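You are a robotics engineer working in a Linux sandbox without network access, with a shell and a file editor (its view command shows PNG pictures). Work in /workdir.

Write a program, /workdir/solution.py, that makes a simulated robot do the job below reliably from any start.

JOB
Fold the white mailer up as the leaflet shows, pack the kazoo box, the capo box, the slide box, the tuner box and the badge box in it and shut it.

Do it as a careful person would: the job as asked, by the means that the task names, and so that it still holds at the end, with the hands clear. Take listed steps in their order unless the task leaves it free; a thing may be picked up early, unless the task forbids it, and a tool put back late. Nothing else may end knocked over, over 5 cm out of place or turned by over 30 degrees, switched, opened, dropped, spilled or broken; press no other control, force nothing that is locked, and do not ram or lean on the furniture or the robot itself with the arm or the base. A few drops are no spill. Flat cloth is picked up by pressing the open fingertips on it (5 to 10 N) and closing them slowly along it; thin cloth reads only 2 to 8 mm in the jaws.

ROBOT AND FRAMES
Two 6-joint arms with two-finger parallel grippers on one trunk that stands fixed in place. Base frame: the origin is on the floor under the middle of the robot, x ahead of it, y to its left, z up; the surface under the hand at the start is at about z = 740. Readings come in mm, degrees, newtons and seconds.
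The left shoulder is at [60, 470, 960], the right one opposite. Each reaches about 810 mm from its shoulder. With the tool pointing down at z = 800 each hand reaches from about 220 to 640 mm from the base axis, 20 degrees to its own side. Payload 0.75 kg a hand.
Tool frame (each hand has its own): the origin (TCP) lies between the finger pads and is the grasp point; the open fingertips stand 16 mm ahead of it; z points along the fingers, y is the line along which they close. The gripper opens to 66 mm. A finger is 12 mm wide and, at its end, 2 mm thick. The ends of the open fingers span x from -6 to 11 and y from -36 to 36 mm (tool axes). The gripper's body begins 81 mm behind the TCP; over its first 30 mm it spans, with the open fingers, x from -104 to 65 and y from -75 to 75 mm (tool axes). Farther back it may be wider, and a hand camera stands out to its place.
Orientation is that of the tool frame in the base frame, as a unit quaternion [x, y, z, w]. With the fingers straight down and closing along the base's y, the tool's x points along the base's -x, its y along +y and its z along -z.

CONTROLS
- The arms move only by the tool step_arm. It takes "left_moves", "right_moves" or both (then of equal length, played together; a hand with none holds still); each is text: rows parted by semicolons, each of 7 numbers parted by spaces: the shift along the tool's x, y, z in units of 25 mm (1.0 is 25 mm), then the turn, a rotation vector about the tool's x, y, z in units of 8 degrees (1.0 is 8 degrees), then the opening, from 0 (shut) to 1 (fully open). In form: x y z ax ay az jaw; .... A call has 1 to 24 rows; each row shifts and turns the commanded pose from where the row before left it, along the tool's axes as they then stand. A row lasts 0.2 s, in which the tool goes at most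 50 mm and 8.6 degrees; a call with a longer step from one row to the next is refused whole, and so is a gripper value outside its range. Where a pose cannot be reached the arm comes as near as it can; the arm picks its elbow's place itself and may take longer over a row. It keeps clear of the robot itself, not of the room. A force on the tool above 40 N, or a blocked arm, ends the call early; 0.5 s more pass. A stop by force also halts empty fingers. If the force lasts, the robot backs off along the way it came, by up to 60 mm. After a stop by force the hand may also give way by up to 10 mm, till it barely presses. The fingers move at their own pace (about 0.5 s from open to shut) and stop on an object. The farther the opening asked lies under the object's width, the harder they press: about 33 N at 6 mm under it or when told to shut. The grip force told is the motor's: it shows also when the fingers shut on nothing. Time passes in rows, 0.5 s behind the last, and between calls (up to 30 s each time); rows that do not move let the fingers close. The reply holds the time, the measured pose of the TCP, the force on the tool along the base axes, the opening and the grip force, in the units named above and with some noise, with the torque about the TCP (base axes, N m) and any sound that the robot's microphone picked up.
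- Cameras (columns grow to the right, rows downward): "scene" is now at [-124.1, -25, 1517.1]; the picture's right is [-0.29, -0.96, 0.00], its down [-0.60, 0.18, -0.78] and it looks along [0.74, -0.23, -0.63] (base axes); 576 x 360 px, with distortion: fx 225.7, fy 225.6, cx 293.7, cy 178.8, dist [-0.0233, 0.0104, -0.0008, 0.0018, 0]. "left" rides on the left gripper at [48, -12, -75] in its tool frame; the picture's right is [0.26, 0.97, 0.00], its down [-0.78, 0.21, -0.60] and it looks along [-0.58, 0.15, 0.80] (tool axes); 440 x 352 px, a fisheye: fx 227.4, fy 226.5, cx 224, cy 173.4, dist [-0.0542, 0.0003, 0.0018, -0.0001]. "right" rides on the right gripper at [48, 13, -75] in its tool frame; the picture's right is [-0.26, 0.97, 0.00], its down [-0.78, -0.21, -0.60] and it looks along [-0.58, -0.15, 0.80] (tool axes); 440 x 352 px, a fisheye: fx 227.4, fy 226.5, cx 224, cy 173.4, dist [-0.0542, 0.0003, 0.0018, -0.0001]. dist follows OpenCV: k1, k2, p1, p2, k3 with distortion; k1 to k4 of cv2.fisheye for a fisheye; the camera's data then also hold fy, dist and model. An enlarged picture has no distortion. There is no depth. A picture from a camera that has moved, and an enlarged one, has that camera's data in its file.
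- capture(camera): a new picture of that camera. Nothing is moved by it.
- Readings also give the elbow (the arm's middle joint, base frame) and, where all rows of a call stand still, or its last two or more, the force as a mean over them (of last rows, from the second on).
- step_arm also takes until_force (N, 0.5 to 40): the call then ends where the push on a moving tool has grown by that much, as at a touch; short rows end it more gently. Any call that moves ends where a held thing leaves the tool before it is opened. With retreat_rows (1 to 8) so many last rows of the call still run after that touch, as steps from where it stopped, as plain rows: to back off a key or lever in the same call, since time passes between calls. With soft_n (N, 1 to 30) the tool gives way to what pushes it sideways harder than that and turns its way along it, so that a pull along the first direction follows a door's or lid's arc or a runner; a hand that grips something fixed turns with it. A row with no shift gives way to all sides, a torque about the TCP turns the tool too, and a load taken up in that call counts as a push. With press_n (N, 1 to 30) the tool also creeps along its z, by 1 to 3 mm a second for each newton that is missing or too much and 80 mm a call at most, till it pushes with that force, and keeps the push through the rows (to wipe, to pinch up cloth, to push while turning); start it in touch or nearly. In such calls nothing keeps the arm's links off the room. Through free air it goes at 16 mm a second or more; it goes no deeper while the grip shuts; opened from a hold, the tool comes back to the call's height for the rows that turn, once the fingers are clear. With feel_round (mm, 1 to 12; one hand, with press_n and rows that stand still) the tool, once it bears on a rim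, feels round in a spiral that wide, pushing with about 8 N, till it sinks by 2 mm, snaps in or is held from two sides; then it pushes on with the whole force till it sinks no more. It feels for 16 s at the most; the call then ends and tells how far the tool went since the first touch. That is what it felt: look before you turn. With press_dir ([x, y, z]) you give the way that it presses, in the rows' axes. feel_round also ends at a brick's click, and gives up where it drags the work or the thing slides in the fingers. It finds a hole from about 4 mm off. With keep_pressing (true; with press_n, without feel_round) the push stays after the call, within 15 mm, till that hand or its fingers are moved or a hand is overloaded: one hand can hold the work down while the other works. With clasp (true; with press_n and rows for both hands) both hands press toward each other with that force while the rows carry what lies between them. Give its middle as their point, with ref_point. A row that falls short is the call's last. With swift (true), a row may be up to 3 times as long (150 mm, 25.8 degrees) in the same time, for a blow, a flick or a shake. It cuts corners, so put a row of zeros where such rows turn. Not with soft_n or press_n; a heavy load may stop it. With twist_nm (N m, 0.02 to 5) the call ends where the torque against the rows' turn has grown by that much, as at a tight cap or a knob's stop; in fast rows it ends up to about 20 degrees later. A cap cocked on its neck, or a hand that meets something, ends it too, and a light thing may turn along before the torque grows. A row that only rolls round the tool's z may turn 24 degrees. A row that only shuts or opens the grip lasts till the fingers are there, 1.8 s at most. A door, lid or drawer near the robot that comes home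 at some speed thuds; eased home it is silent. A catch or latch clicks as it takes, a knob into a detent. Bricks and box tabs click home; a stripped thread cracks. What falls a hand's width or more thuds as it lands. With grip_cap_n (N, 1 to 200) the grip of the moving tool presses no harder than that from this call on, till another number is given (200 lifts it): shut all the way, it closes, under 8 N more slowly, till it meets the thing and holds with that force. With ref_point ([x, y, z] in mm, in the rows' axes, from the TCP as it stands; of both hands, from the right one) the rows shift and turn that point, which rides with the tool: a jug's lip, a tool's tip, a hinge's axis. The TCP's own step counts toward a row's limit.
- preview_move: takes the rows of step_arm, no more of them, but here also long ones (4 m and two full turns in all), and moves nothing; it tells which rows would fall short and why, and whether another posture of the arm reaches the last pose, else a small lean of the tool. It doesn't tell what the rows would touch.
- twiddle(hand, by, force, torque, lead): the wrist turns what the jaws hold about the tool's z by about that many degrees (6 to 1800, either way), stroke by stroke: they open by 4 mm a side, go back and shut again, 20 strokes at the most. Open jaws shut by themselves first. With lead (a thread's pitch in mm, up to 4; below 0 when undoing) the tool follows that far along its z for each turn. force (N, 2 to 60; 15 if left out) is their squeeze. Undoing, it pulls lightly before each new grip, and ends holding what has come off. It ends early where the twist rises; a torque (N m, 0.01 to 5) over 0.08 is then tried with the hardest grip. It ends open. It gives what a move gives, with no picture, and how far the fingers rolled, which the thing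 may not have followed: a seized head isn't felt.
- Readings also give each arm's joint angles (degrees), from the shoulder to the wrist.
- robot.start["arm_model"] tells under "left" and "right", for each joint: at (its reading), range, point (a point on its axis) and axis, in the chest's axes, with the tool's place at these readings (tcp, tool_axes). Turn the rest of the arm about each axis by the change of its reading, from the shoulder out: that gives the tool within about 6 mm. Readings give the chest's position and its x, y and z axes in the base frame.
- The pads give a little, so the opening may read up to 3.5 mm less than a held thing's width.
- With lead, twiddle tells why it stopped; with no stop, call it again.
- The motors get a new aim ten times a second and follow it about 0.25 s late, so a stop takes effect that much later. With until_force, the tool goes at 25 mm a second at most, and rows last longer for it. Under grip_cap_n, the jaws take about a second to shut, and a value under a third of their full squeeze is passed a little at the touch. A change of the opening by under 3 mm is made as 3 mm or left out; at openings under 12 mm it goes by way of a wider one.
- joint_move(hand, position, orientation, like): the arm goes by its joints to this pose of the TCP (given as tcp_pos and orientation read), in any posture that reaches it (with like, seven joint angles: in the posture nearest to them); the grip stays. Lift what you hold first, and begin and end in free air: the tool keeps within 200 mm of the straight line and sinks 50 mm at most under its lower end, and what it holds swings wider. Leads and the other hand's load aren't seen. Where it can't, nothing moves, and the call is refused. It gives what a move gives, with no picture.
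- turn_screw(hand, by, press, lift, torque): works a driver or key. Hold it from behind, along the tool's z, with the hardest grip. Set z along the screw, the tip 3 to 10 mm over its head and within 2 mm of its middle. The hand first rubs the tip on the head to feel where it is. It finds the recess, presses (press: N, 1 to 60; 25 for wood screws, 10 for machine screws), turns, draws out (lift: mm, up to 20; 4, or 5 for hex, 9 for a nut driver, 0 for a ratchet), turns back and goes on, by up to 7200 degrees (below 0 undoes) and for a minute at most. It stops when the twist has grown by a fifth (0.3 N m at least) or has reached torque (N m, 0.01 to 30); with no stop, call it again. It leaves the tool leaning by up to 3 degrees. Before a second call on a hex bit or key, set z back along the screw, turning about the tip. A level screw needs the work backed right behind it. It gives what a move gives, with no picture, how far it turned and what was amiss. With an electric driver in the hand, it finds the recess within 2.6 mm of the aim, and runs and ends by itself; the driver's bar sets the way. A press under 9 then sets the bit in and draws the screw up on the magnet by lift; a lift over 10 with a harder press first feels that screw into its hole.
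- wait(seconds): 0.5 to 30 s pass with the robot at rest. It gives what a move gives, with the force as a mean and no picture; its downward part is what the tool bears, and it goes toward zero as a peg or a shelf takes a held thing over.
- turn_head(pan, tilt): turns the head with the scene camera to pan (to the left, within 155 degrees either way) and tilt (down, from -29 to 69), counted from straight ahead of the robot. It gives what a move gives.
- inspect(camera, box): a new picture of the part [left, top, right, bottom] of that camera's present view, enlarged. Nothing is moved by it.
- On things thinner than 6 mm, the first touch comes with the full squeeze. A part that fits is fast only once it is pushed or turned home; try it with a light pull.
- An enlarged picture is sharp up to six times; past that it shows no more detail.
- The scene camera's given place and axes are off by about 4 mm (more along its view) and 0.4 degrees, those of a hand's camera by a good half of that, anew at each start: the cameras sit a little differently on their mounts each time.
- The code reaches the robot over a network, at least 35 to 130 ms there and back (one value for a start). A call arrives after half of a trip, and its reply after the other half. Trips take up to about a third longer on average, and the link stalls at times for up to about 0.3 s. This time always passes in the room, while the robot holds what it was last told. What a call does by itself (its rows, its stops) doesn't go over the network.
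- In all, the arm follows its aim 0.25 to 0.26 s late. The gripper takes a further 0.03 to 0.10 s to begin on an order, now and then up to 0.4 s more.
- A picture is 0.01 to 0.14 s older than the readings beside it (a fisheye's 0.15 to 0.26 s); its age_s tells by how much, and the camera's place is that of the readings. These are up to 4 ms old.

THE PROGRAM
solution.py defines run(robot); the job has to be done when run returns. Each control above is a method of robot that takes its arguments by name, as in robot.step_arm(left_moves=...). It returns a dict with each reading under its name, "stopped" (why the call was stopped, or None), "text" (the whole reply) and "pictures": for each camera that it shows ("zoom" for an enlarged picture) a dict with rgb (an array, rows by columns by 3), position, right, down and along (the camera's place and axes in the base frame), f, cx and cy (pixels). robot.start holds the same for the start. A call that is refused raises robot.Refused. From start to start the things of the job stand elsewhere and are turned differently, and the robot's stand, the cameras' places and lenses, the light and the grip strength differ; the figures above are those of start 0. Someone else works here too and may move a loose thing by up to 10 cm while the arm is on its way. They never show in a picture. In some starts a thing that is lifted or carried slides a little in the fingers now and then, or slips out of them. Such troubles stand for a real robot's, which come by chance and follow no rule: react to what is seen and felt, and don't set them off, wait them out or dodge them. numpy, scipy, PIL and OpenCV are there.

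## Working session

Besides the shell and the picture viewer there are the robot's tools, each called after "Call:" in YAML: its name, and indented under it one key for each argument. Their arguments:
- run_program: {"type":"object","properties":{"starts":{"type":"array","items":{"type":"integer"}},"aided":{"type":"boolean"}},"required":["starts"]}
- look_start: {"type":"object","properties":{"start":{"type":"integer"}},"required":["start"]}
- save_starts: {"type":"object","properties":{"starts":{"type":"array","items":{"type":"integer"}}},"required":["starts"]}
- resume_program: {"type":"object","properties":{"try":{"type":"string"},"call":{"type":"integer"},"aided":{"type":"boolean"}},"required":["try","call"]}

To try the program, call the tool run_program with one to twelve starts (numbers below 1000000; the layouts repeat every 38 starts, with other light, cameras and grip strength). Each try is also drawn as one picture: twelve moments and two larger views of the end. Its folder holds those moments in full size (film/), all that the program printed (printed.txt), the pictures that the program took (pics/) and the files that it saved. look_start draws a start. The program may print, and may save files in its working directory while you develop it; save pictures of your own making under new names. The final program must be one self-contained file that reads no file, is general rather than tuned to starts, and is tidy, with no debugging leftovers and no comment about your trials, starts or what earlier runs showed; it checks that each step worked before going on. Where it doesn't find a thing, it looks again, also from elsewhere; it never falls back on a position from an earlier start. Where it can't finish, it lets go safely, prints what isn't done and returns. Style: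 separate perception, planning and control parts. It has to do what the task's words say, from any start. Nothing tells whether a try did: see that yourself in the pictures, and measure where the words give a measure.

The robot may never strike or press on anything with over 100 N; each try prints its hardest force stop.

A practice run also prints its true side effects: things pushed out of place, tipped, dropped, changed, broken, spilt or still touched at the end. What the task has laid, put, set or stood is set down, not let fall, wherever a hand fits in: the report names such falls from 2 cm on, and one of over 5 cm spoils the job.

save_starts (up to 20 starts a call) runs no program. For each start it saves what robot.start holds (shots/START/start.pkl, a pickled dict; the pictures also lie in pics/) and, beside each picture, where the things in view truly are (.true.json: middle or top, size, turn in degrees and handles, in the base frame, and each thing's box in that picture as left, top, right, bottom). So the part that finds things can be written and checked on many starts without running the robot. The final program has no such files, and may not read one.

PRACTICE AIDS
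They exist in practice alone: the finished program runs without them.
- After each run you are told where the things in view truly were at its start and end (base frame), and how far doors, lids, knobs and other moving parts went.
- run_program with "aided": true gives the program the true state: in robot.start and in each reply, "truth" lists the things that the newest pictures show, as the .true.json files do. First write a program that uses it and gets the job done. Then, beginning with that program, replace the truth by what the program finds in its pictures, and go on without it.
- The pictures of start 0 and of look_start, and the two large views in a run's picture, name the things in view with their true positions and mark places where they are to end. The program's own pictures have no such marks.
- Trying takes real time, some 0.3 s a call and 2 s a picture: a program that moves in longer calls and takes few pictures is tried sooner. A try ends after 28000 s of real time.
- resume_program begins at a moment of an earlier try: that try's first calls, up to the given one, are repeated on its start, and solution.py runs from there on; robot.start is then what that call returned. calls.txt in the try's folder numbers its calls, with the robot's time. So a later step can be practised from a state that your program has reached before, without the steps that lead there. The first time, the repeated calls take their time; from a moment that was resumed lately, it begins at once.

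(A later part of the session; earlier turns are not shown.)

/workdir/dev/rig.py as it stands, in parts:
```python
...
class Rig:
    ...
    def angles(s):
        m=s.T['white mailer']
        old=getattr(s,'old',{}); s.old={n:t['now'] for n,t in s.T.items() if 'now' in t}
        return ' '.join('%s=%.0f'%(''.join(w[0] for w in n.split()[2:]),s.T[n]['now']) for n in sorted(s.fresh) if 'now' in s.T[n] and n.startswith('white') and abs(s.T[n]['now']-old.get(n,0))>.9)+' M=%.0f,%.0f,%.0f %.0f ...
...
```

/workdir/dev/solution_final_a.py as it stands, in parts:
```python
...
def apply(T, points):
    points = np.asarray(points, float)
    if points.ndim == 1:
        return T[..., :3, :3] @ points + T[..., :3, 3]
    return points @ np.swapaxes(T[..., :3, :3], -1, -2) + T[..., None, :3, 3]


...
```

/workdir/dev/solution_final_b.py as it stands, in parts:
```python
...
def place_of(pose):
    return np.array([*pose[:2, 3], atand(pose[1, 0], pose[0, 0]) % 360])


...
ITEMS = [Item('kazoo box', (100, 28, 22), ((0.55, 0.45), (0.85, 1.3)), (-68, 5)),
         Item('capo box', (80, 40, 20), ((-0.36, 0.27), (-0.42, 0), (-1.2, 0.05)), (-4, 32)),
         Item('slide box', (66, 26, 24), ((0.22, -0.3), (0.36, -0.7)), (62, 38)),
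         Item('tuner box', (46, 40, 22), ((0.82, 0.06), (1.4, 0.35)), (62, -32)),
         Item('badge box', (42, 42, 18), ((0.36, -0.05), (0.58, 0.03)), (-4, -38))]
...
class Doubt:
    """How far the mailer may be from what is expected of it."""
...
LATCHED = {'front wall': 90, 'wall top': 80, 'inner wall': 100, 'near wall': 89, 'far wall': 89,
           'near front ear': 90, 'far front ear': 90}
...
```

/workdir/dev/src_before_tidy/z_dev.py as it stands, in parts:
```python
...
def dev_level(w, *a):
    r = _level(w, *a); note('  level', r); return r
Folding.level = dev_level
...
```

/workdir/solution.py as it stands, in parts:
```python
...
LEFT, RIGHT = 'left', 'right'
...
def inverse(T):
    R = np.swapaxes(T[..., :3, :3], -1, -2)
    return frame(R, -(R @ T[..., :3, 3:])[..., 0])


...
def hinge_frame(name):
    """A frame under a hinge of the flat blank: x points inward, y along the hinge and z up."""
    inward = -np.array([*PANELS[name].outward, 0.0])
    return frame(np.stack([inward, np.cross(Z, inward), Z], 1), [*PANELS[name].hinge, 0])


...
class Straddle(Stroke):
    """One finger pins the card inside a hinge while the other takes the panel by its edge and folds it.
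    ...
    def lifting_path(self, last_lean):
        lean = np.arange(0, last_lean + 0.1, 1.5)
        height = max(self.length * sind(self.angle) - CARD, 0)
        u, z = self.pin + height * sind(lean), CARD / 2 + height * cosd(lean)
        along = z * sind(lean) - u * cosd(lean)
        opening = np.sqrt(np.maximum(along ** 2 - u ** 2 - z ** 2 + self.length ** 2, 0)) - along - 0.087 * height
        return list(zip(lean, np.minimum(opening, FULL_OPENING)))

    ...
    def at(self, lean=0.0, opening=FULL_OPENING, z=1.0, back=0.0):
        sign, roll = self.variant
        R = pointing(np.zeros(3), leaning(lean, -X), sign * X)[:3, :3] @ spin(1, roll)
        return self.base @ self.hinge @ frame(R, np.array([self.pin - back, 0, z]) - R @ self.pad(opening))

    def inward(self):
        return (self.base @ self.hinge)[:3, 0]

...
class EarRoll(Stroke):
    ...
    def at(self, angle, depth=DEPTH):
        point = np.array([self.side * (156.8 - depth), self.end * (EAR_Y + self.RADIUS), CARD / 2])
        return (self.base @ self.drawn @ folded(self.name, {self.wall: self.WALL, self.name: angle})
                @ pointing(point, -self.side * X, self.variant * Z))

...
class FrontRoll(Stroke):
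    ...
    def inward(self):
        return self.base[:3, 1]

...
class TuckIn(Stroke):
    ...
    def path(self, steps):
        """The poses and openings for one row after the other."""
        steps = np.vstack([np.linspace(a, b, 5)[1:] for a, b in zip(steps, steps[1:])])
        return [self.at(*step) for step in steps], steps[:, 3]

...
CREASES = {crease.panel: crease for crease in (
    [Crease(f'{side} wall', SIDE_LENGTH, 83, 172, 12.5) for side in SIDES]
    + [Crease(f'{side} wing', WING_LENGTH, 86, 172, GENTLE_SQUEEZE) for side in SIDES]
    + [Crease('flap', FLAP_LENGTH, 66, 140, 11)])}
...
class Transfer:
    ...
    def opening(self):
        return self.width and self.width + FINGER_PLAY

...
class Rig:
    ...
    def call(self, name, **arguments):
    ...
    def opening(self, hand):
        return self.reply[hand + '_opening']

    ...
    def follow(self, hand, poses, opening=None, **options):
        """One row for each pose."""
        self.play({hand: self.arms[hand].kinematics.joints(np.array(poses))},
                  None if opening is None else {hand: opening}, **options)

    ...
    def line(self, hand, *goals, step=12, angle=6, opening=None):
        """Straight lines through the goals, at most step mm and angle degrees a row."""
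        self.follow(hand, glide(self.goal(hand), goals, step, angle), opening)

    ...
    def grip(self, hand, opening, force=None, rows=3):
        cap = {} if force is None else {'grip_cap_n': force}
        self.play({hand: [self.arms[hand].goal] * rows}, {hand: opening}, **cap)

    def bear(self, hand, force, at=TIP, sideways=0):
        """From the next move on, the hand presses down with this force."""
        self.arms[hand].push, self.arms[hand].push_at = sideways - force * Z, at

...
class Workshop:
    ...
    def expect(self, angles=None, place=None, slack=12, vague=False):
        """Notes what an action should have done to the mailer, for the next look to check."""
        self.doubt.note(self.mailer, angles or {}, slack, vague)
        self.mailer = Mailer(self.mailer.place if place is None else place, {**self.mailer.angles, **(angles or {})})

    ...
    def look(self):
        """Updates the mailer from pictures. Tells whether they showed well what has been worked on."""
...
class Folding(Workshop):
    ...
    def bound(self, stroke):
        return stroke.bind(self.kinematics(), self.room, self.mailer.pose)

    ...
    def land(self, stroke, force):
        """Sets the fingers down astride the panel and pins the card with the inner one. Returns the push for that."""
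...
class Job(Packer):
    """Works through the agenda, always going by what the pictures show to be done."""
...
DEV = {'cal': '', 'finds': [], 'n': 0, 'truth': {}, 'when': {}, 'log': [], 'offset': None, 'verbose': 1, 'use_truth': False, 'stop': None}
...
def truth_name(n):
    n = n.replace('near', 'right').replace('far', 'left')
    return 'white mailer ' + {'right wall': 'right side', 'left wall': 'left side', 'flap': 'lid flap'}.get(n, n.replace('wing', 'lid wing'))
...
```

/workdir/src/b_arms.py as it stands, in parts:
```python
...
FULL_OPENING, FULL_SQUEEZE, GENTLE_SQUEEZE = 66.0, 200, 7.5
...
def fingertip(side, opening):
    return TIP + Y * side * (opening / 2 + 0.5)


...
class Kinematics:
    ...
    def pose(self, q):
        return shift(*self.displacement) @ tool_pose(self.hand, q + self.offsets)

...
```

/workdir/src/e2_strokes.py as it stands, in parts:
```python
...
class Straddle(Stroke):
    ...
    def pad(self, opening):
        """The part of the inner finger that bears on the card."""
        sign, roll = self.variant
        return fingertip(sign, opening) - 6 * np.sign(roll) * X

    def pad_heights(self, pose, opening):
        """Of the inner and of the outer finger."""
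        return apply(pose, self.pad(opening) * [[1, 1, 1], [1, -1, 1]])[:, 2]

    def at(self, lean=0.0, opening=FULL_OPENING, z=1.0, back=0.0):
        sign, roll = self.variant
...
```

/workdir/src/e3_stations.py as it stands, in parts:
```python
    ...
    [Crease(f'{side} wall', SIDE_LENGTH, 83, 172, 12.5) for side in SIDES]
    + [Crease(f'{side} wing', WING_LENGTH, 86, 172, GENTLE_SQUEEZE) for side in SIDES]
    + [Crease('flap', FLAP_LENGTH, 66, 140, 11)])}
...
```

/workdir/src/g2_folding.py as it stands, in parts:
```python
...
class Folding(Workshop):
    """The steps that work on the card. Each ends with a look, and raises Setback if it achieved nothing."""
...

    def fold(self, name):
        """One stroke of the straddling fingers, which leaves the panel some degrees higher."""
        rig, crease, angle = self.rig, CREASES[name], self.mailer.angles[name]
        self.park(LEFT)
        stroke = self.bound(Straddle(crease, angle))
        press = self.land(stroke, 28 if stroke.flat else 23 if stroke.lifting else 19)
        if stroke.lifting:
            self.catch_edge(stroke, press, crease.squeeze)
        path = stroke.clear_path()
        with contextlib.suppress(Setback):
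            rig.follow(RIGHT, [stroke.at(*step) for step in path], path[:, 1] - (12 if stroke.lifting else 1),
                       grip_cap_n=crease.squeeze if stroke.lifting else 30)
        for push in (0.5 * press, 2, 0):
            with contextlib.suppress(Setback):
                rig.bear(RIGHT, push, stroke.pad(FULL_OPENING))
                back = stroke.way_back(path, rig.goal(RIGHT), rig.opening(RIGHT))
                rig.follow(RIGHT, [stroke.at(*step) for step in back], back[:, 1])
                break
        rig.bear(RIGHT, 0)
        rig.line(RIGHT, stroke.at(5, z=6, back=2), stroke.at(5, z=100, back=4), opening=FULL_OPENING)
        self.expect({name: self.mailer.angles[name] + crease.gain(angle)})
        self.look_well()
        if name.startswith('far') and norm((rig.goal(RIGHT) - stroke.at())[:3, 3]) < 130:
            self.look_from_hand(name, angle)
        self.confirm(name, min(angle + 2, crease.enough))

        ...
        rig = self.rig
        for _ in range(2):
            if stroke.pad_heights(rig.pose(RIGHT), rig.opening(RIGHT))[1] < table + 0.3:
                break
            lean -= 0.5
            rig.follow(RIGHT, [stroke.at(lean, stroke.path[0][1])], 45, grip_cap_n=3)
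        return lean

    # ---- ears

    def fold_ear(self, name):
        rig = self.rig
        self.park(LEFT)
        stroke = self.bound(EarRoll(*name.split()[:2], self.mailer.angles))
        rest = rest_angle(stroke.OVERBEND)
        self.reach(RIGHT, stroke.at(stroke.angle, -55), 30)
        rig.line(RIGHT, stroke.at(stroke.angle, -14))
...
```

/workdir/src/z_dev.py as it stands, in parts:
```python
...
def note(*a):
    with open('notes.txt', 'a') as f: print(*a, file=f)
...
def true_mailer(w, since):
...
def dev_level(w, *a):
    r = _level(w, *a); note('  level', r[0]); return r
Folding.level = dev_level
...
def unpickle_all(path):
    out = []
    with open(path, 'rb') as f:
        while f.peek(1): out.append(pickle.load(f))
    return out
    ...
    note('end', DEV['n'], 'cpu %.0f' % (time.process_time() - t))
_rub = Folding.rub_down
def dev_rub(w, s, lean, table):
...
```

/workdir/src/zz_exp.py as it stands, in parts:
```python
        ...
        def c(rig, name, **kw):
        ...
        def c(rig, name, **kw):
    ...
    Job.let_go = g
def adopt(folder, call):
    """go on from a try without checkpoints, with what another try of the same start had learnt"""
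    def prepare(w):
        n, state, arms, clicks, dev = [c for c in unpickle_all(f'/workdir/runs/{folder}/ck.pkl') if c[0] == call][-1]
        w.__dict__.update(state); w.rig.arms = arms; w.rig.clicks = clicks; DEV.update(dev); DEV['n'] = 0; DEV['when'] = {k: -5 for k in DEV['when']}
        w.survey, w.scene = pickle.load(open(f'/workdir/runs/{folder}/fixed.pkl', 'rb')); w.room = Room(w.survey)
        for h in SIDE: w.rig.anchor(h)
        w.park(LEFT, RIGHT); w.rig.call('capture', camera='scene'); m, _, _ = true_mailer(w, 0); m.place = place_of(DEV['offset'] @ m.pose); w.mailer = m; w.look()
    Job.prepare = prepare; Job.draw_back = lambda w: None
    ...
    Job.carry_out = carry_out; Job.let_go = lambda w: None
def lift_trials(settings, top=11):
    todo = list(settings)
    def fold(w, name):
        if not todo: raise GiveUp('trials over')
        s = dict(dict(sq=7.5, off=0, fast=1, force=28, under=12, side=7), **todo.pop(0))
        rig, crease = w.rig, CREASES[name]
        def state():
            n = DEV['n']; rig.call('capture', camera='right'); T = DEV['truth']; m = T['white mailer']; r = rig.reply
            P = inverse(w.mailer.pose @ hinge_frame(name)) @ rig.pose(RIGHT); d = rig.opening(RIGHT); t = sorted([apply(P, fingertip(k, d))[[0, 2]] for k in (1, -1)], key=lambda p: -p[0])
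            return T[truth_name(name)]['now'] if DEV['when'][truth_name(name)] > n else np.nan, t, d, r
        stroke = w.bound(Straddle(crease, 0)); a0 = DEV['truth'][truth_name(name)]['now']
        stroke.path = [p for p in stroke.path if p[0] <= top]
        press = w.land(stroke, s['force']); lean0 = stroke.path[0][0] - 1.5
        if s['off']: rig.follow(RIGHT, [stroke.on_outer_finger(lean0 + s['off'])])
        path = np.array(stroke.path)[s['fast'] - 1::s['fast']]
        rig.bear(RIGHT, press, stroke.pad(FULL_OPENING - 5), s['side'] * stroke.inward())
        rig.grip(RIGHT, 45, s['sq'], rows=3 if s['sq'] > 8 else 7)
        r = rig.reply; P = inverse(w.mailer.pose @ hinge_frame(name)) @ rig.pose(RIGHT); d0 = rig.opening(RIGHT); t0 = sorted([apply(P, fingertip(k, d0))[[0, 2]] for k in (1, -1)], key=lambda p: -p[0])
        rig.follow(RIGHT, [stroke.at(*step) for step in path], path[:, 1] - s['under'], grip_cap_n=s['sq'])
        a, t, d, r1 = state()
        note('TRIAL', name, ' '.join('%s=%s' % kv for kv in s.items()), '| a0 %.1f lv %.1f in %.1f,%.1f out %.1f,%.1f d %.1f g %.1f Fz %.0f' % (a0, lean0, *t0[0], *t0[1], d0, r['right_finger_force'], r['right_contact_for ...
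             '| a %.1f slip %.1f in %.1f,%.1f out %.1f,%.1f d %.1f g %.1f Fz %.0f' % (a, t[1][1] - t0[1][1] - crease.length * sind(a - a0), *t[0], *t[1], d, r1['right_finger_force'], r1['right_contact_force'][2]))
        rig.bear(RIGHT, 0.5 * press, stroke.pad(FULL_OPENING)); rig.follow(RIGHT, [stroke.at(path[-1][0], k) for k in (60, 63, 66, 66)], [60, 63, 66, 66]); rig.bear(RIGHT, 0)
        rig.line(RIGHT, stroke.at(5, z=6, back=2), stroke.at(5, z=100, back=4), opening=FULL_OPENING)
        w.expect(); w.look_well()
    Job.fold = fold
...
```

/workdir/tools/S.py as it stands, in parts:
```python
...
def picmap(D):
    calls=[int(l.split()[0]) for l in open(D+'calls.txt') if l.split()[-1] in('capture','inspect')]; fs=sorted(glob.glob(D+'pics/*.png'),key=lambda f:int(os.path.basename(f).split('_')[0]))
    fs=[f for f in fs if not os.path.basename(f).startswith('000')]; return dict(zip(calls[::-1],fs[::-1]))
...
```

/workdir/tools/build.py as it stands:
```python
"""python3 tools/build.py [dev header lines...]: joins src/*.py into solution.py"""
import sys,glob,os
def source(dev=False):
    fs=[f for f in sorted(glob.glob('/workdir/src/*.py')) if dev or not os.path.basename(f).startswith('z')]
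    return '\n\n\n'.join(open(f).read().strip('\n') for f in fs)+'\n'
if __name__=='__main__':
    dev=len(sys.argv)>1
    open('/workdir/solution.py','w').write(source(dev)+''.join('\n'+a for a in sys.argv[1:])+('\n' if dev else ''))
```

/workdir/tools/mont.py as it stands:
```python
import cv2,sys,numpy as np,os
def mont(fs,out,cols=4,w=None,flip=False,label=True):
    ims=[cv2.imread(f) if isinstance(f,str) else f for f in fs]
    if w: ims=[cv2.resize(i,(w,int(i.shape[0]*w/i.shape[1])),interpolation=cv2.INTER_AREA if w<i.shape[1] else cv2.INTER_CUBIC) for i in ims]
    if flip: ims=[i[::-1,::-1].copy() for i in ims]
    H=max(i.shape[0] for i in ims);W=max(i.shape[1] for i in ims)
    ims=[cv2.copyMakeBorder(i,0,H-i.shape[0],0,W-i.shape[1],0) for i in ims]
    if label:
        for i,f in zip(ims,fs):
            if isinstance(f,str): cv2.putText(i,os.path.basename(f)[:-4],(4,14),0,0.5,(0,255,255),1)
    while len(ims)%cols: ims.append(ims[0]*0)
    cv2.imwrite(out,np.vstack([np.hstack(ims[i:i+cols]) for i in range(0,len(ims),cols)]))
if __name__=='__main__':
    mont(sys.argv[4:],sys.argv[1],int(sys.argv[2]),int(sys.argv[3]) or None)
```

```bash
cd /workdir; python3 - <<'E'
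import re
a=open('/workdir/dev/solution_final_a.py').read()
p='/workdir/src/g2_folding.py'; s=open(p).read()
cut=lambda t:(t.index('    def fold(self, name):'), t.index('    # ---- ears'))
i,j=cut(a); k,l=cut(s); s=s[:k]+a[i:j]+s[l:]; open(p,'w').write(s); print(a[i:j])
p='/workdir/src/e2_strokes.py'; s=open(p).read()
s=s.replace('''    def pad_heights(self, pose, opening):
        """Of the inner and of the outer finger."""
        return apply(pose, self.pad(opening) * [[1, 1, 1], [1, -1, 1]])[:, 2]

''',''); open(p,'w').write(s)
p='/workdir/src/z_dev.py'; s=open(p).read()
s=s[:s.index('_rub = Folding.rub_down')].replace("note('  level', r[0])","note('  level', r)"); open(p,'w').write(s)
E
grep -n GENTLE src/*.py; sed -i 's/172, GENTLE_SQUEEZE)/172, 7.5)/' src/e3_stations.py; grep -n "FULL_SQUEEZE" dev/solution_final_a.py | head -2
```

```text
    def fold(self, name):
        """One stroke of the straddling fingers, which leaves the panel some degrees higher."""
        rig, crease, angle = self.rig, CREASES[name], self.mailer.angles[name]
        self.park(LEFT)
        stroke = self.bound(Straddle(crease, angle))
        press = self.land(stroke, 28 if stroke.flat else 23 if stroke.lifting else 19)
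        path = stroke.clear_path()
        if stroke.lifting:
            rig.bear(RIGHT, press, stroke.pad(FULL_OPENING - 5), (7 if stroke.flat else 5) * stroke.inward())
            rig.grip(RIGHT, 45, crease.squeeze, rows=3 if crease.squeeze > 8 else 7)
        with contextlib.suppress(Setback):
            rig.follow(RIGHT, [stroke.at(*step) for step in path], path[:, 1] - (12 if stroke.lifting else 1),
                       grip_cap_n=crease.squeeze if stroke.lifting else 30)
        for push in (0.5 * press, 2, 0):
            with contextlib.suppress(Setback):
                rig.bear(RIGHT, push, stroke.pad(FULL_OPENING))
                back = stroke.way_back(path, rig.goal(RIGHT), rig.opening(RIGHT))
                rig.follow(RIGHT, [stroke.at(*step) for step in back], back[:, 1])
                break
        rig.bear(RIGHT, 0)
        rig.line(RIGHT, stroke.at(5, z=6, back=2), stroke.at(5, z=100, back=4), opening=FULL_OPENING)
        self.expect({name: self.mailer.angles[name] + crease.gain(angle)})
        self.look_well()
        if name.startswith('far') and norm((rig.goal(RIGHT) - stroke.at())[:3, 3]) < 130:
            self.look_from_hand(name, angle)
        self.confirm(name, min(angle + 2, crease.enough))

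    def land(self, stroke, force):
        """Sets the fingers down astride the panel and pins the card with the inner one. Returns the push for that."""
        rig = self.rig
        lean, back = stroke.LANDING_LEAN if stroke.flat else 0, 0 if stroke.lifting else 10
        self.reach(RIGHT, stroke.at(lean, z=95, back=back), FULL_OPENING)
        rig.line(RIGHT, stroke.at(lean, z=stroke.edge(stroke.angle)[1] + (18 if stroke.flat else 12), back=back))
        rig.settle(RIGHT)
        if not stroke.lifting:
            rig.line(RIGHT, stroke.at(z=9, back=back), stroke.at(z=9), step=5)
        rig.line(RIGHT, shift(z=2.5) @ (stroke.on_outer_finger(lean) if stroke.flat else stroke.at()), step=4)
        rise, push = rig.touch_down(RIGHT, force, stroke.pad(FULL_OPENING))
        if abs(rise) > 8:
            raise Setback('the fingers did not come down where the table should be')
        stroke.base = shift(z=2.5 + rise) @ stroke.base
        if stroke.flat:
            stroke.start_at(self.level(stroke))
        return push

    def level(self, stroke):
        """Rocks the hand on its outer finger till the inner one bears and the outer one begins to rise."""
        pads, heights = stroke.pad(FULL_OPENING) * [[1, 1, 1], [1, -1, 1]], []
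        for lean in span(stroke.LANDING_LEAN, 3, 0.5):
            self.rig.follow(RIGHT, [stroke.on_outer_finger(lean)])
            inner, outer = apply(self.rig.pose(RIGHT), pads)[:, 2]
            if len(heights) > 1 and outer > np.median(heights[-3:]) + 0.25 and inner - outer < CARD + 1.5:
                break
            heights.append(outer)
        return lean


src/b_arms.py:10:FULL_OPENING, FULL_SQUEEZE, GENTLE_SQUEEZE = 66.0, 200, 7.5
src/e3_stations.py:21:    + [Crease(f'{side} wing', WING_LENGTH, 86, 172, GENTLE_SQUEEZE) for side in SIDES]
158:FULL_OPENING, FULL_SQUEEZE = 66.0, 200
2615:        self.rig.grip(RIGHT, 0, FULL_SQUEEZE, rows=6)
```

```bash
cd /workdir; sed -i 's/^FULL_OPENING, FULL_SQUEEZE, GENTLE_SQUEEZE = 66.0, 200, 7.5/FULL_OPENING, FULL_SQUEEZE = 66.0, 200/' src/b_arms.py
python3 - <<'E'
p='/workdir/src/zz_exp.py'; s=open(p).read()
s=s[:s.index('def lift_trials(')]+'''def wing_trials(settings, top=8):
    """partial lifts of a flat panel, which leave it flat"""
    todo = list(settings)
    def fold(w, name):
        s = dict(dict(sq=7.5, pin=14, force=28, side=7), **todo.pop(0)); s.pop('name', 0)
        rig, crease = w.rig, CREASES[name]
        def tips():
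            P = inverse(w.mailer.pose @ hinge_frame(name)) @ rig.pose(RIGHT); d = rig.opening(RIGHT)
            return sorted([apply(P, fingertip(k, d))[[0, 2]] for k in (1, -1)], key=lambda p: -p[0]), d
        stroke = w.bound(Straddle(crease, 0)); a0 = DEV['truth'][truth_name(name)]['now']
        stroke.pin = s['pin']; stroke.path = [p for p in stroke.lifting_path(33) if p[0] <= top]
        press = w.land(stroke, s['force']); lean0 = stroke.path[0][0] - 1.5; path = np.array(stroke.path); tl, _ = tips()
        rig.bear(RIGHT, press, stroke.pad(FULL_OPENING - 5), s['side'] * stroke.inward())
        rig.grip(RIGHT, 45, s['sq'], rows=3 if s['sq'] > 8 else 7); r = rig.reply; t0, d0 = tips()
        rig.follow(RIGHT, [stroke.at(*step) for step in path], path[:, 1] - 12, grip_cap_n=s['sq']); t1, d1 = tips()
        n = DEV['n']; rig.call('capture', camera='right'); a = DEV['truth'][truth_name(name)]['now'] if DEV['when'][truth_name(name)] > n else np.nan
        note('TRIAL', name, stroke.variant, ' '.join('%s=%s' % kv for kv in s.items()), '| a0 %.1f lv %.1f z %.1f in %.1f,%.1f out %.1f,%.1f d %.1f g %.1f Fz %.0f | a %.1f d %.1f' % (a0, lean0, tl[1][1], *t0[0], *t0[1], d0, r['right_finger_force'], r['right_contact_force'][2], a, d1))
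        rig.bear(RIGHT, 0.5 * press, stroke.pad(FULL_OPENING)); rig.follow(RIGHT, [stroke.at(path[-1][0], k) for k in (60, 63, 66, 66)], [60, 63, 66, 66], grip_cap_n=30); rig.bear(RIGHT, 0)
        rig.line(RIGHT, stroke.at(5, z=6, back=2), stroke.at(5, z=100, back=4), opening=FULL_OPENING)
        w.expect(); w.look()
    Job.fold = fold
    Job.open_steps = lambda w: [todo[0].get('name', 'near wing')] if todo else []
'''
open(p,'w').write(s)
E
python3 tools/build.py "wing_trials([dict(pin=p,sq=q) for _ in range(5) for p in (14,17.4) for q in (7.5,11)])"; python3 -c "import ast;ast.parse(open('/workdir/solution.py').read())"
```

```text
(no output)
```

Call:
run_program:
  starts: [101,97,92,90]
  aided: true

```text
start 101: the program ran to its end; ended at 727 s after 614 calls; force stops 0; side effects: none; picture: runs/128_start101/film.png
truly, at the start (base frame, mm): white mailer middle [349.0, -208.0, 741.0], turned 169.0 degrees; kazoo box middle [514.0, 144.0, 760.0], turned -80.0 degrees; white mailer inside top [349.0, -210.0, 743.0], turned 169.0 degrees; capo box middle [442.0, 136.0, 759.0], turned -87.0 degrees; slide box middle [369.0, 127.0, 761.0], turned -78.0 degrees; tuner box middle [288.0, 162.0, 760.0], turned -86.0 degrees; badge box middle [298.0, 74.0, 758.0], turned -79.0 degrees; order board middle [397.0, 130.0, 744.0], turned -83.0 degrees; white mailer front wall middle [372.0, -92.0, 741.0], turned to -0.0 degrees (shut 90.0, open 0.0); white mailer wall top middle [378.0, -63.0, 741.0], turned to -0.0 degrees (shut 90.0, open 0.0); white mailer inner wall middle [384.0, -34.0, 741.0], turned to -0.0 degrees (shut 90.0, open 0.0); white mailer right front ear middle [242.0, -67.0, 741.0], turned to -0.0 degrees (shut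 90.0, open 0.0); white mailer right side middle [218.0, -182.0, 741.0], turned to 0.0 degrees (shut 90.0, open 0.0); white mailer left front ear middle [503.0, -120.0, 741.0], turned to -0.0 degrees (shut 90.0, open 0.0); white mailer left side middle [479.0, -235.0, 741.0], turned to 0.0 degrees (shut 90.0, open 0.0); white mailer back wall middle [325.0, -324.0, 741.0], turned to -0.0 degrees (shut 90.0, open 0.0)
truly, at the end (base frame, mm): white mailer middle [461.0, -361.0, 742.0], turned 173.0 degrees; kazoo box middle [514.0, 144.0, 760.0], turned -80.0 degrees; white mailer inside top [461.0, -362.0, 743.0], turned 173.0 degrees; capo box middle [442.0, 136.0, 759.0], turned -87.0 degrees; slide box middle [369.0, 127.0, 761.0], turned -78.0 degrees; tuner box middle [288.0, 162.0, 760.0], turned -86.0 degrees; badge box middle [298.0, 74.0, 758.0], turned -79.0 degrees; white mailer right lid wing middle [312.0, -580.0, 742.0], turned to 0.2 degrees (shut 90.0, open 0.0); white mailer right back ear middle [315.0, -462.0, 742.0], turned to 0.1 degrees (shut 90.0, open 0.0); white mailer lid middle [434.0, -590.0, 741.0], turned to 0.0 degrees (shut 90.0, open 0.0); white mailer back wall middle [447.0, -478.0, 742.0], turned to -0.0 degrees (shut 90.0, open 0.0); white mailer right side middle [329.0, -345.0, 742.0], turned to 0.1 degrees (shut 90.0, open 0.0); white mailer lid flap middle [422.0, -698.0, 742.0], turned to 0.2 degrees (shut 90.0, open 0.0); white mailer left lid wing middle [556.0, -608.0, 742.0], turned to 0.5 degrees (shut 90.0, open 0.0); white mailer left back ear middle [579.0, -493.0, 742.0], turned to 0.0 degrees (shut 90.0, open 0.0); white mailer right front ear middle [342.0, -229.0, 742.0], turned to 0.0 degrees (shut 90.0, open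 0.0)
truly, parts that move: white mailer front wall turns from 90 (shut) to 0 (open) degrees: -0 at the start, -0 to 0.2 on the way, 0.1 at the end; white mailer wall top turns from 90 (shut) to 0 (open) degrees: -0 at the start, -0 to -0 on the way, -0 at the end; white mailer inner wall turns from 90 (shut) to 0 (open) degrees: -0 at the start, -0 to -0 on the way, -0 at the end; white mailer right front ear turns from 90 (shut) to 0 (open) degrees: -0 at the start, -0 to -0 on the way, 0 at the end; white mailer right side turns from 90 (shut) to 0 (open) degrees: 0 at the start, 0 to 0.2 on the way, 0.1 at the end; white mailer left front ear turns from 90 (shut) to 0 (open) degrees: -0 at the start, -0 to -0 on the way, -0 at the end; white mailer left side turns from 90 (shut) to 0 (open) degrees: 0 at the start, 0 to 0.2 on the way, 0.2 at the end; white mailer back wall turns from 90 (shut) to 0 (open) degrees: -0 at the start, -0.2 to 0.1 on the way, -0 at the end
The mailer is folded, packed and shut.
The tabs of the front wall were pressed, but not heard to click home.

start 97: the program ran to its end; ended at 195 s after 136 calls; force stops 0; side effects: none; picture: runs/128_start97/film.png
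truly, at the start (base frame, mm): white mailer middle [374.0, -350.0, 741.0], turned 154.0 degrees; kazoo box middle [401.0, 201.0, 760.0], turned 9.0 degrees; white mailer inside top [373.0, -352.0, 743.0], turned 154.0 degrees; capo box middle [408.0, 129.0, 759.0], turned 2.0 degrees; slide box middle [415.0, 56.0, 761.0], turned 11.0 degrees; tuner box middle [379.0, -25.0, 760.0], turned 3.0 degrees; badge box middle [467.0, -16.0, 758.0], turned 10.0 degrees; white mailer wall top middle [438.0, -217.0, 741.0], turned to -0.0 degrees (shut 90.0, open 0.0); white mailer front wall middle [425.0, -244.0, 741.0], turned to -0.0 degrees (shut 90.0, open 0.0); white mailer inner wall middle [451.0, -190.0, 741.0], turned to -0.0 degrees (shut 90.0, open 0.0); white mailer right front ear middle [305.0, -186.0, 741.0], turned to -0.0 degrees (shut 90.0, open 0.0); white mailer left front ear middle [545.0, -302.0, 741.0], turned to -0.0 degrees (shut 90.0, open 0.0); mailer leaflet middle [670.0, -249.0, 873.0], turned -88.0 degrees; order board middle [412.0, 84.0, 744.0], turned 6.0 degrees; white mailer right side middle [254.0, -292.0, 741.0], turned to 0.0 degrees (shut 90.0, open 0.0); white mailer left side middle [494.0, -408.0, 741.0], turned to 0.0 degrees (shut 90.0, open 0.0)
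truly, at the end (base frame, mm): white mailer middle [374.0, -350.0, 741.0], turned 154.0 degrees; kazoo box middle [401.0, 201.0, 760.0], turned 9.0 degrees; white mailer inside top [373.0, -352.0, 743.0], turned 154.0 degrees; capo box middle [408.0, 129.0, 759.0], turned 2.0 degrees; slide box middle [415.0, 56.0, 761.0], turned 11.0 degrees; tuner box middle [379.0, -25.0, 760.0], turned 3.0 degrees; badge box middle [467.0, -16.0, 758.0], turned 10.0 degrees; white mailer lid middle [273.0, -558.0, 741.0], turned to 0.0 degrees (shut 90.0, open 0.0); white mailer back wall middle [322.0, -457.0, 741.0], turned to -0.0 degrees (shut 90.0, open 0.0); white mailer left lid wing middle [382.0, -615.0, 741.0], turned to 0.0 degrees (shut 90.0, open 0.0); white mailer right lid wing middle [161.0, -508.0, 741.0], turned to 0.0 degrees (shut 90.0, open 0.0); white mailer lid flap middle [226.0, -656.0, 741.0], turned to 0.0 degrees (shut 90.0, open 0.0); white mailer left back ear middle [442.0, -514.0, 741.0], turned to 0.0 degrees (shut 90.0, open 0.0); white mailer right back ear middle [203.0, -398.0, 741.0], turned to 0.0 degrees (shut 90.0, open 0.0); white mailer left side middle [494.0, -408.0, 741.0], turned to 0.0 degrees (shut 90.0, open 0.0); white mailer right side middle [254.0, -292.0, 741.0], turned to 0.0 degrees (shut 90.0, open 0.0)
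truly, parts that move: white mailer wall top turns from 90 (shut) to 0 (open) degrees: -0 at the start, -0 to -0 on the way, -0 at the end; white mailer front wall turns from 90 (shut) to 0 (open) degrees: -0 at the start, -0 to -0 on the way, -0 at the end; white mailer inner wall turns from 90 (shut) to 0 (open) degrees: -0 at the start, -0 to -0 on the way, -0 at the end; white mailer right front ear turns from 90 (shut) to 0 (open) degrees: -0 at the start, -0 to -0 on the way, -0 at the end; white mailer left front ear turns from 90 (shut) to 0 (open) degrees: -0 at the start, -0 to -0 on the way, -0 at the end; white mailer right side turns from 90 (shut) to 0 (open) degrees: 0 at the start, 0 to 0 on the way, 0 at the end; white mailer left side turns from 90 (shut) to 0 (open) degrees: 0 at the start, 0 to 0 on the way, 0 at the end; white mailer right back ear turns from 90 (shut) to 0 (open) degrees: 0 at the start, 0 to 0 on the way, 0 at the end
Setback: there is no room to work on the near wing.
Setback: there is no room to work on the near wing.
Setback: there is no room to work on the near wing.
Setback: there is no room to work on the near wing.
Setback: there is no room to work on the near wing.
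Setback: there is no room to work on the near wing.
Setback: there is no room to work on the near wing.
Setback: there is no room to work on the near wing.
Setback: there is no room to work on the near wing.
Setback: there is no room to work on the near wing.
Setback: there is no room to work on the near wing.
Setback: there is no room to work on the near wing.
Setback: there is no room to work on the near wing.
Setback: there is no room to work on the near wing.
Stopping: one attempt after the other has failed. Not done: near wall, far wall, far front ear, far back ear, near front ear, near back ear, front wall, latch, far wing, near wing, flap, back wall, packing the kazoo box and the capo box and the slide box and the tuner box and the badge box, lid.

start 92: the program ran to its end; ended at 716 s after 636 calls; force stops 0; side effects: none; picture: runs/128_start92/film.png
truly, at the start (base frame, mm): white mailer middle [435.0, -309.0, 741.0], turned 170.0 degrees; kazoo box middle [506.0, 289.0, 760.0], turned -5.0 degrees; white mailer inside top [435.0, -310.0, 743.0], turned 170.0 degrees; capo box middle [497.0, 217.0, 759.0], turned -12.0 degrees; slide box middle [487.0, 144.0, 761.0], turned -3.0 degrees; tuner box middle [434.0, 74.0, 760.0], turned -11.0 degrees; badge box middle [521.0, 62.0, 758.0], turned -4.0 degrees; white mailer right front ear middle [324.0, -170.0, 741.0], turned to -0.0 degrees (shut 90.0, open 0.0); white mailer wall top middle [460.0, -162.0, 741.0], turned to -0.0 degrees (shut 90.0, open 0.0); white mailer inner wall middle [465.0, -134.0, 741.0], turned to -0.0 degrees (shut 90.0, open 0.0); white mailer front wall middle [455.0, -192.0, 741.0], turned to -0.0 degrees (shut 90.0, open 0.0); order board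 middle [491.0, 172.0, 744.0], turned -8.0 degrees; white mailer right side middle [304.0, -286.0, 741.0], turned to -0.0 degrees (shut 90.0, open 0.0); white mailer left front ear middle [586.0, -215.0, 741.0], turned to -0.0 degrees (shut 90.0, open 0.0); white mailer right back ear middle [284.0, -402.0, 741.0], turned to 0.0 degrees (shut 90.0, open 0.0); white mailer back wall middle [415.0, -425.0, 741.0], turned to -0.0 degrees (shut 90.0, open 0.0)
truly, at the end (base frame, mm): white mailer middle [532.0, -372.0, 742.0], turned 170.0 degrees; kazoo box middle [506.0, 289.0, 760.0], turned -5.0 degrees; white mailer inside top [532.0, -374.0, 743.0], turned 170.0 degrees; capo box middle [497.0, 217.0, 759.0], turned -12.0 degrees; slide box middle [487.0, 144.0, 761.0], turned -3.0 degrees; tuner box middle [434.0, 74.0, 760.0], turned -11.0 degrees; badge box middle [521.0, 62.0, 758.0], turned -4.0 degrees; white mailer right lid wing middle [371.0, -583.0, 742.0], turned to 0.2 degrees (shut 90.0, open 0.0); white mailer right back ear middle [381.0, -466.0, 742.0], turned to 0.1 degrees (shut 90.0, open 0.0); white mailer lid middle [493.0, -600.0, 741.0], turned to 0.0 degrees (shut 90.0, open 0.0); white mailer right side middle [401.0, -350.0, 742.0], turned to 0.1 degrees (shut 90.0, open 0.0); white mailer back wall middle [512.0, -489.0, 742.0], turned to -0.0 degrees (shut 90.0, open 0.0); white mailer lid flap middle [475.0, -707.0, 742.0], turned to 0.3 degrees (shut 90.0, open 0.0)
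truly, parts that move: white mailer right front ear turns from 90 (shut) to 0 (open) degrees: -0 at the start, -0 to -0 on the way, -0 at the end; white mailer wall top turns from 90 (shut) to 0 (open) degrees: -0 at the start, -0 to -0 on the way, -0 at the end; white mailer inner wall turns from 90 (shut) to 0 (open) degrees: -0 at the start, -0 to -0 on the way, -0 at the end; white mailer front wall turns from 90 (shut) to 0 (open) degrees: -0 at the start, -0 to 0.1 on the way, 0.1 at the end; white mailer right side turns from 90 (shut) to 0 (open) degrees: -0 at the start, -0 to 0.2 on the way, 0.1 at the end; white mailer left front ear turns from 90 (shut) to 0 (open) degrees: -0 at the start, -0 to -0 on the way, -0 at the end; white mailer right back ear turns from 90 (shut) to 0 (open) degrees: 0 at the start, 0 to 0.1 on the way, 0.1 at the end; white mailer back wall turns from 90 (shut) to 0 (open) degrees: -0 at the start, -0.1 to 0.1 on the way, -0 at the end
The mailer is folded, packed and shut.
The tabs of the front wall were pressed, but not heard to click home.

start 90: the program ran to its end; ended at 191 s after 132 calls; force stops 0; side effects: none; picture: runs/128_start90/film.png
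truly, at the start (base frame, mm): white mailer middle [384.0, -205.0, 741.0], turned 161.0 degrees; kazoo box middle [289.0, 188.0, 760.0], turned 89.0 degrees; white mailer inside top [384.0, -206.0, 743.0], turned 161.0 degrees; capo box middle [361.0, 183.0, 759.0], turned 82.0 degrees; slide box middle [434.0, 178.0, 761.0], turned 91.0 degrees; tuner box middle [508.0, 129.0, 760.0], turned 83.0 degrees; badge box middle [514.0, 217.0, 758.0], turned 90.0 degrees; white mailer front wall middle [423.0, -93.0, 741.0], turned to -0.0 degrees (shut 90.0, open 0.0); white mailer wall top middle [432.0, -64.0, 741.0], turned to -0.0 degrees (shut 90.0, open 0.0); white mailer inner wall middle [442.0, -37.0, 741.0], turned to -0.0 degrees (shut 90.0, open 0.0); white mailer right side middle [258.0, -161.0, 741.0], turned to 0.0 degrees (shut 90.0, open 0.0); white mailer right front ear middle [297.0, -50.0, 741.0], turned to -0.0 degrees (shut 90.0, open 0.0); white mailer left side middle [510.0, -248.0, 741.0], turned to 0.0 degrees (shut 90.0, open 0.0); white mailer left front ear middle [548.0, -137.0, 741.0], turned to -0.0 degrees (shut 90.0, open 0.0); white mailer back wall middle [346.0, -316.0, 741.0], turned to -0.0 degrees (shut 90.0, open 0.0); white mailer right back ear middle [220.0, -272.0, 741.0], turned to 0.0 degrees (shut 90.0, open 0.0)
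truly, at the end (base frame, mm): white mailer middle [384.0, -205.0, 741.0], turned 161.0 degrees; kazoo box middle [289.0, 188.0, 760.0], turned 89.0 degrees; white mailer inside top [384.0, -206.0, 743.0], turned 161.0 degrees; capo box middle [361.0, 183.0, 759.0], turned 82.0 degrees; slide box middle [434.0, 178.0, 761.0], turned 91.0 degrees; tuner box middle [508.0, 129.0, 760.0], turned 83.0 degrees; badge box middle [514.0, 217.0, 758.0], turned 90.0 degrees; white mailer lid flap middle [273.0, -526.0, 741.0], turned to 0.0 degrees (shut 90.0, open 0.0); white mailer lid middle [309.0, -423.0, 741.0], turned to 0.0 degrees (shut 90.0, open 0.0); white mailer left lid wing middle [424.0, -466.0, 741.0], turned to 0.0 degrees (shut 90.0, open 0.0); white mailer right lid wing middle [192.0, -386.0, 741.0], turned to 0.0 degrees (shut 90.0, open 0.0); white mailer back wall middle [346.0, -316.0, 741.0], turned to -0.0 degrees (shut 90.0, open 0.0); white mailer left back ear middle [472.0, -359.0, 741.0], turned to 0.0 degrees (shut 90.0, open 0.0); white mailer right back ear middle [220.0, -272.0, 741.0], turned to 0.0 degrees (shut 90.0, open 0.0)
truly, parts that move: white mailer front wall turns from 90 (shut) to 0 (open) degrees: -0 at the start, -0 to -0 on the way, -0 at the end; white mailer wall top turns from 90 (shut) to 0 (open) degrees: -0 at the start, -0 to -0 on the way, -0 at the end; white mailer inner wall turns from 90 (shut) to 0 (open) degrees: -0 at the start, -0 to -0 on the way, -0 at the end; white mailer right side turns from 90 (shut) to 0 (open) degrees: 0 at the start, 0 to 0 on the way, 0 at the end; white mailer right front ear turns from 90 (shut) to 0 (open) degrees: -0 at the start, -0 to -0 on the way, -0 at the end; white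 mailer left side turns from 90 (shut) to 0 (open) degrees: 0 at the start, 0 to 0 on the way, 0 at the end; white mailer left front ear turns from 90 (shut) to 0 (open) degrees: -0 at the start, -0 to -0 on the way, -0 at the end; white mailer back wall turns from 90 (shut) to 0 (open) degrees: -0 at the start, -0 to -0 on the way, -0 at the end
Setback: there is no room to work on the near wing.
Setback: there is no room to work on the near wing.
Setback: there is no room to work on the near wing.
Setback: there is no room to work on the near wing.
Setback: there is no room to work on the near wing.
Setback: there is no room to work on the near wing.
Setback: there is no room to work on the near wing.
Setback: there is no room to work on the near wing.
Setback: there is no room to work on the near wing.
Setback: there is no room to work on the near wing.
Setback: there is no room to work on the near wing.
Setback: there is no room to work on the near wing.
Setback: there is no room to work on the near wing.
Setback: there is no room to work on the near wing.
Stopping: one attempt after the other has failed. Not done: near wall, far wall, far front ear, far back ear, near front ear, near back ear, front wall, latch, far wing, near wing, flap, back wall, packing the kazoo box and the capo box and the slide box and the tuner box and the badge box, lid.
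```

```bash
cd /workdir; cat > tools/wt.py <<'E'
import glob,re,sys,collections
for f in sorted(glob.glob(f'/workdir/runs/{sys.argv[1]}_*/notes.txt')):
    R=collections.defaultdict(list)
    for l in open(f):
        if l.startswith('TRIAL'):
            h,m,e=l.split('|'); k=re.sub(r'\(.*\) ','',h[6:]); v=m.split()
            R[k].append('%s[%s>%s d%s]'%(round(float(e.split()[1].replace('nan','-99'))),v[5],v[9].split(',')[1],v[11]))
    print(f.split('/')[3])
    for k,v in R.items(): print('  ',k.replace('force=28 ','').replace('side=7 ',''),' '.join(v))
E
python3 tools/wt.py 128
```

```text
128_start101
   near wing sq=7.5 pin=14  11[1.9>1.6 d55.6] 12[1.9>1.6 d56.0] 12[1.7>1.4 d55.6] 11[1.6>1.6 d55.4] 12[1.8>1.6 d55.2]
   near wing sq=11 pin=14  11[1.3>1.0 d55.6] 12[1.5>1.6 d55.0] 10[1.1>0.7 d51.0] 11[1.8>1.5 d54.4] 12[1.1>1.2 d56.2]
   near wing sq=7.5 pin=17.4  12[1.2>1.0 d59.2] 12[1.8>2.0 d58.8] 12[1.6>1.3 d58.0] 12[1.2>1.0 d58.4] 12[1.6>1.7 d58.8]
   near wing sq=11 pin=17.4  12[1.5>1.5 d59.4] 12[1.1>0.9 d58.4] 12[1.4>0.9 d58.6] 12[1.2>1.1 d58.0] 12[1.2>1.1 d58.8]
128_start90
128_start92
   near wing sq=7.5 pin=14  12[1.8>2.3 d55.8] 11[1.1>1.2 d53.7] 11[1.2>1.5 d54.3] 12[1.0>0.9 d56.1] 12[1.4>1.4 d55.8]
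   near wing sq=11 pin=14  12[1.4>1.6 d54.9] 12[0.9>1.1 d55.5] 12[1.3>1.4 d55.5] 12[1.1>1.4 d55.8] 12[1.2>1.4 d55.5]
   near wing sq=7.5 pin=17.4  12[1.3>1.9 d58.2] 12[1.3>1.4 d58.5] 12[1.3>1.2 d57.9] 12[1.2>1.2 d58.5] 13[0.9>1.2 d60.0]
   near wing sq=11 pin=17.4  13[1.1>1.3 d58.8] 12[1.7>1.5 d55.5] 12[1.2>1.3 d57.3] 13[0.9>1.4 d60.0] 12[1.2>1.2 d58.8]
128_start97
```

```bash
cd /workdir/tools; export OMP_NUM_THREADS=1 PYTHONPATH=$PYTHONPATH:.; python3 - <<'E'
from S import *
D='/workdir/runs/127_start101/'; m=picmap(D)
print({k:os.path.basename(v)[:-4] for k,v in m.items() if 800<int(os.path.basename(v).split('_')[0])<925})
print([c[0] for c in unpickle_all('/workdir/runs/128_start101/ck.pkl')][:3])
E
cd ..; python3 - <<'E'
p='/workdir/src/zz_exp.py'; s=open(p).read()
s=s.replace("def adopt(folder, call):","def adopt(folder, call, latched=False, packed=False):")
s=s.replace("w.rig.call('capture', camera='scene'); m, _, _ = true_mailer(w, 0); m.place = place_of(DEV['offset'] @ m.pose); w.mailer = m; w.look()",
"w.rig.call('capture', camera='scene'); m, _, _ = true_mailer(w, 0); w.mailer = m; w.doubt.former = dict(m.angles); m, _, _ = true_mailer(w, 0); w.doubt = Doubt(6); m.place = place_of(DEV['offset'] @ m.pose); w.mailer = m\n        if latched: m.angles.update(LATCHED); w.rig.clicks = 2\n        if packed: w.packed = [i.name for i in ITEMS]\n        w.look()")
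open(p,'w').write(s)
E
```

```text
{860: '922_zoom', 859: '921_zoom', 857: '919_zoom', 856: '918_zoom', 829: '891_zoom', 828: '890_zoom', 826: '888_zoom', 825: '887_zoom', 823: '884_zoom', 822: '883_zoom', 796: '857_zoom', 795: '856_zoom', 793: '854_zoom', 792: '853_zoom', 782: '843_zoom', 781: '842_zoom', 778: '839_zoom', 777: '838_zoom', 776: '837_zoom', 775: '836_zoom', 772: '833_zoom', 771: '832_zoom', 749: '809_zoom', 748: '808_zoom', 745: '805_right', 744: '804_zoom', 743: '803_zoom'}
[108, 120, 146]
```

```bash
cd /workdir; python3 tools/build.py "adopt('128_start101',108,True)" "wing_trials([dict(pin=p,sq=q) for _ in range(4) for p in (14,17.4) for q in (7.5,11)],top=9.1)"
```

```text
(no output)
```

Call:
resume_program:
  try: "127_start101"
  call: 745
  aided: true

```text
start 101: the program ran to its end; ended at 1740 s after 409 calls; force stops 0; side effects: none; picture: runs/129_start101/film.png
truly, at the start (base frame, mm): white mailer middle [349.0, -208.0, 741.0], turned 169.0 degrees; kazoo box middle [514.0, 144.0, 760.0], turned -80.0 degrees; white mailer inside top [349.0, -210.0, 743.0], turned 169.0 degrees; capo box middle [442.0, 136.0, 759.0], turned -87.0 degrees; slide box middle [369.0, 127.0, 761.0], turned -78.0 degrees; tuner box middle [288.0, 162.0, 760.0], turned -86.0 degrees; badge box middle [298.0, 74.0, 758.0], turned -79.0 degrees; order board middle [397.0, 130.0, 744.0], turned -83.0 degrees; white mailer front wall middle [372.0, -92.0, 741.0], turned to -0.0 degrees (shut 90.0, open 0.0); white mailer wall top middle [378.0, -63.0, 741.0], turned to -0.0 degrees (shut 90.0, open 0.0); white mailer inner wall middle [384.0, -34.0, 741.0], turned to -0.0 degrees (shut 90.0, open 0.0); white mailer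 right front ear middle [242.0, -67.0, 741.0], turned to -0.0 degrees (shut 90.0, open 0.0); white mailer right side middle [218.0, -182.0, 741.0], turned to 0.0 degrees (shut 90.0, open 0.0); white mailer left front ear middle [503.0, -120.0, 741.0], turned to -0.0 degrees (shut 90.0, open 0.0); white mailer left side middle [479.0, -235.0, 741.0], turned to 0.0 degrees (shut 90.0, open 0.0); white mailer back wall middle [325.0, -324.0, 741.0], turned to -0.0 degrees (shut 90.0, open 0.0)
truly, at the end (base frame, mm): white mailer middle [439.0, -135.0, 742.0], turned -178.0 degrees; kazoo box middle [514.0, 144.0, 760.0], turned -80.0 degrees; white mailer inside top [439.0, -137.0, 743.0], turned -178.0 degrees; capo box middle [442.0, 136.0, 759.0], turned -87.0 degrees; slide box middle [369.0, 127.0, 761.0], turned -78.0 degrees; tuner box middle [288.0, 162.0, 760.0], turned -86.0 degrees; badge box middle [298.0, 74.0, 758.0], turned -79.0 degrees; white mailer right lid wing middle [323.0, -373.0, 742.0], turned to 0.3 degrees (shut 90.0, open 0.0); white mailer lid flap middle [449.0, -475.0, 742.0], turned to 0.3 degrees (shut 90.0, open 0.0); white mailer lid middle [446.0, -366.0, 741.0], turned to 0.0 degrees (shut 90.0, open 0.0); white mailer right back ear middle [363.0, -234.0, 769.0], turned to 72.6 degrees (shut 90.0, open 0.0); white mailer left lid wing middle [547.0, -367.0, 762.0], turned to 92.1 degrees (shut 90.0, open 0.0)
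truly, parts that move: white mailer front wall turns from 90 (shut) to 0 (open) degrees: -0 at the start, -0 to 91.2 on the way, 89.5 at the end; white mailer wall top turns from 90 (shut) to 0 (open) degrees: -0 at the start, -0.1 to 97.2 on the way, 80.4 at the end; white mailer inner wall turns from 90 (shut) to 0 (open) degrees: -0 at the start, -0 to 109.3 on the way, 98.7 at the end; white mailer right front ear turns from 90 (shut) to 0 (open) degrees: -0 at the start, -25.6 to 129.9 on the way, 89.6 at the end; white mailer right side turns from 90 (shut) to 0 (open) degrees: 0 at the start, 0 to 148.4 on the way, 88.8 at the end; white mailer left front ear turns from 90 (shut) to 0 (open) degrees: -0 at the start, -38.8 to 149.9 on the way, 89.6 at the end; white mailer left side turns from 90 (shut) to 0 (open) degrees: 0 at the start, 0 to 148.6 on the way, 88.7 at the end; white mailer back wall turns from 90 (shut) to 0 (open) degrees: -0 at the start, -0.8 to 3.3 on the way, -0 at the end
The mailer is folded, packed and shut.
```

```bash
cd /workdir; python3 tools/wt.py 129; grep -v "^  " runs/129*/notes.txt | head -8 | cut -c1-200; grep look runs/129*/notes.txt | head -4
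```

```text
129_start101
   near wing sq=7.5 pin=14  13[1.7>2.0 d54.8] 12[1.5>1.7 d54.6] 14[1.8>2.0 d57.6] 12[2.2>1.8 d54.8]
   near wing sq=11 pin=14  0[1.9>2.0 d55.6] 13[1.9>2.1 d55.8] 13[1.5>1.4 d53.8] 13[1.8>1.6 d56.0]
   near wing sq=7.5 pin=17.4  14[1.6>1.5 d58.0] 14[1.7>1.4 d58.8] 14[1.7>1.6 d60.2] 14[1.3>1.4 d59.2]
   near wing sq=11 pin=17.4  0[2.0>2.5 d58.4] 14[2.1>1.6 d59.4] 14[1.6>1.7 d58.8] 14[1.9>1.7 d58.8]
TRIAL near wing (1, 0) sq=7.5 pin=14 force=28 side=7 | a0 0.6 lv -1.5 z 1.7 in 11.6,3.6 out -44.1,2.0 d 54.8 g 7.0 Fz 13 | a 12.9 d 54.2
TRIAL near wing (1, 0) sq=11 pin=14 force=28 side=7 | a0 0.2 lv -1.5 z 1.9 in 12.2,3.6 out -44.3,2.0 d 55.6 g 8.7 Fz 12 | a 0.0 d 50.6
TRIAL near wing (1, 0) sq=7.5 pin=17.4 force=28 side=7 | a0 0.2 lv -2.0 z 1.6 in 14.9,3.4 out -44.1,1.5 d 58.0 g 9.5 Fz 13 | a 13.5 d 57.6
TRIAL near wing (1, 0) sq=11 pin=17.4 force=28 side=7 | a0 0.1 lv -1.0 z 2.0 in 15.6,3.6 out -43.7,2.5 d 58.4 g 9.3 Fz 14 | a 0.0 d 52.2
TRIAL near wing (1, 0) sq=7.5 pin=14 force=28 side=7 | a0 0.3 lv -2.0 z 1.5 in 10.7,3.4 out -44.8,1.7 d 54.6 g 6.9 Fz 13 | a 11.9 d 54.2
TRIAL near wing (1, 0) sq=11 pin=14 force=28 side=7 | a0 0.1 lv -1.5 z 1.9 in 11.6,3.6 out -45.2,2.1 d 55.8 g 9.3 Fz 12 | a 13.3 d 54.8
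TRIAL near wing (1, 0) sq=7.5 pin=17.4 force=28 side=7 | a0 0.2 lv -1.5 z 1.7 in 16.0,3.3 out -43.8,1.4 d 58.8 g 7.0 Fz 16 | a 13.7 d 58.2
TRIAL near wing (1, 0) sq=11 pin=17.4 force=28 side=7 | a0 0.1 lv -1.5 z 2.1 in 16.2,3.2 out -44.2,1.6 d 59.4 g 9.5 Fz 19 | a 14.4 d 58.6
  look 11 (405,-133,180.3) nbe=73 fw=89 fwg=92 fbe=74 
  look 15 (405,-133,181.2) nw=89 nfe=90 
  look 37 (407,-133,181.2)  
  look 63 (411,-132,181.7)  
```

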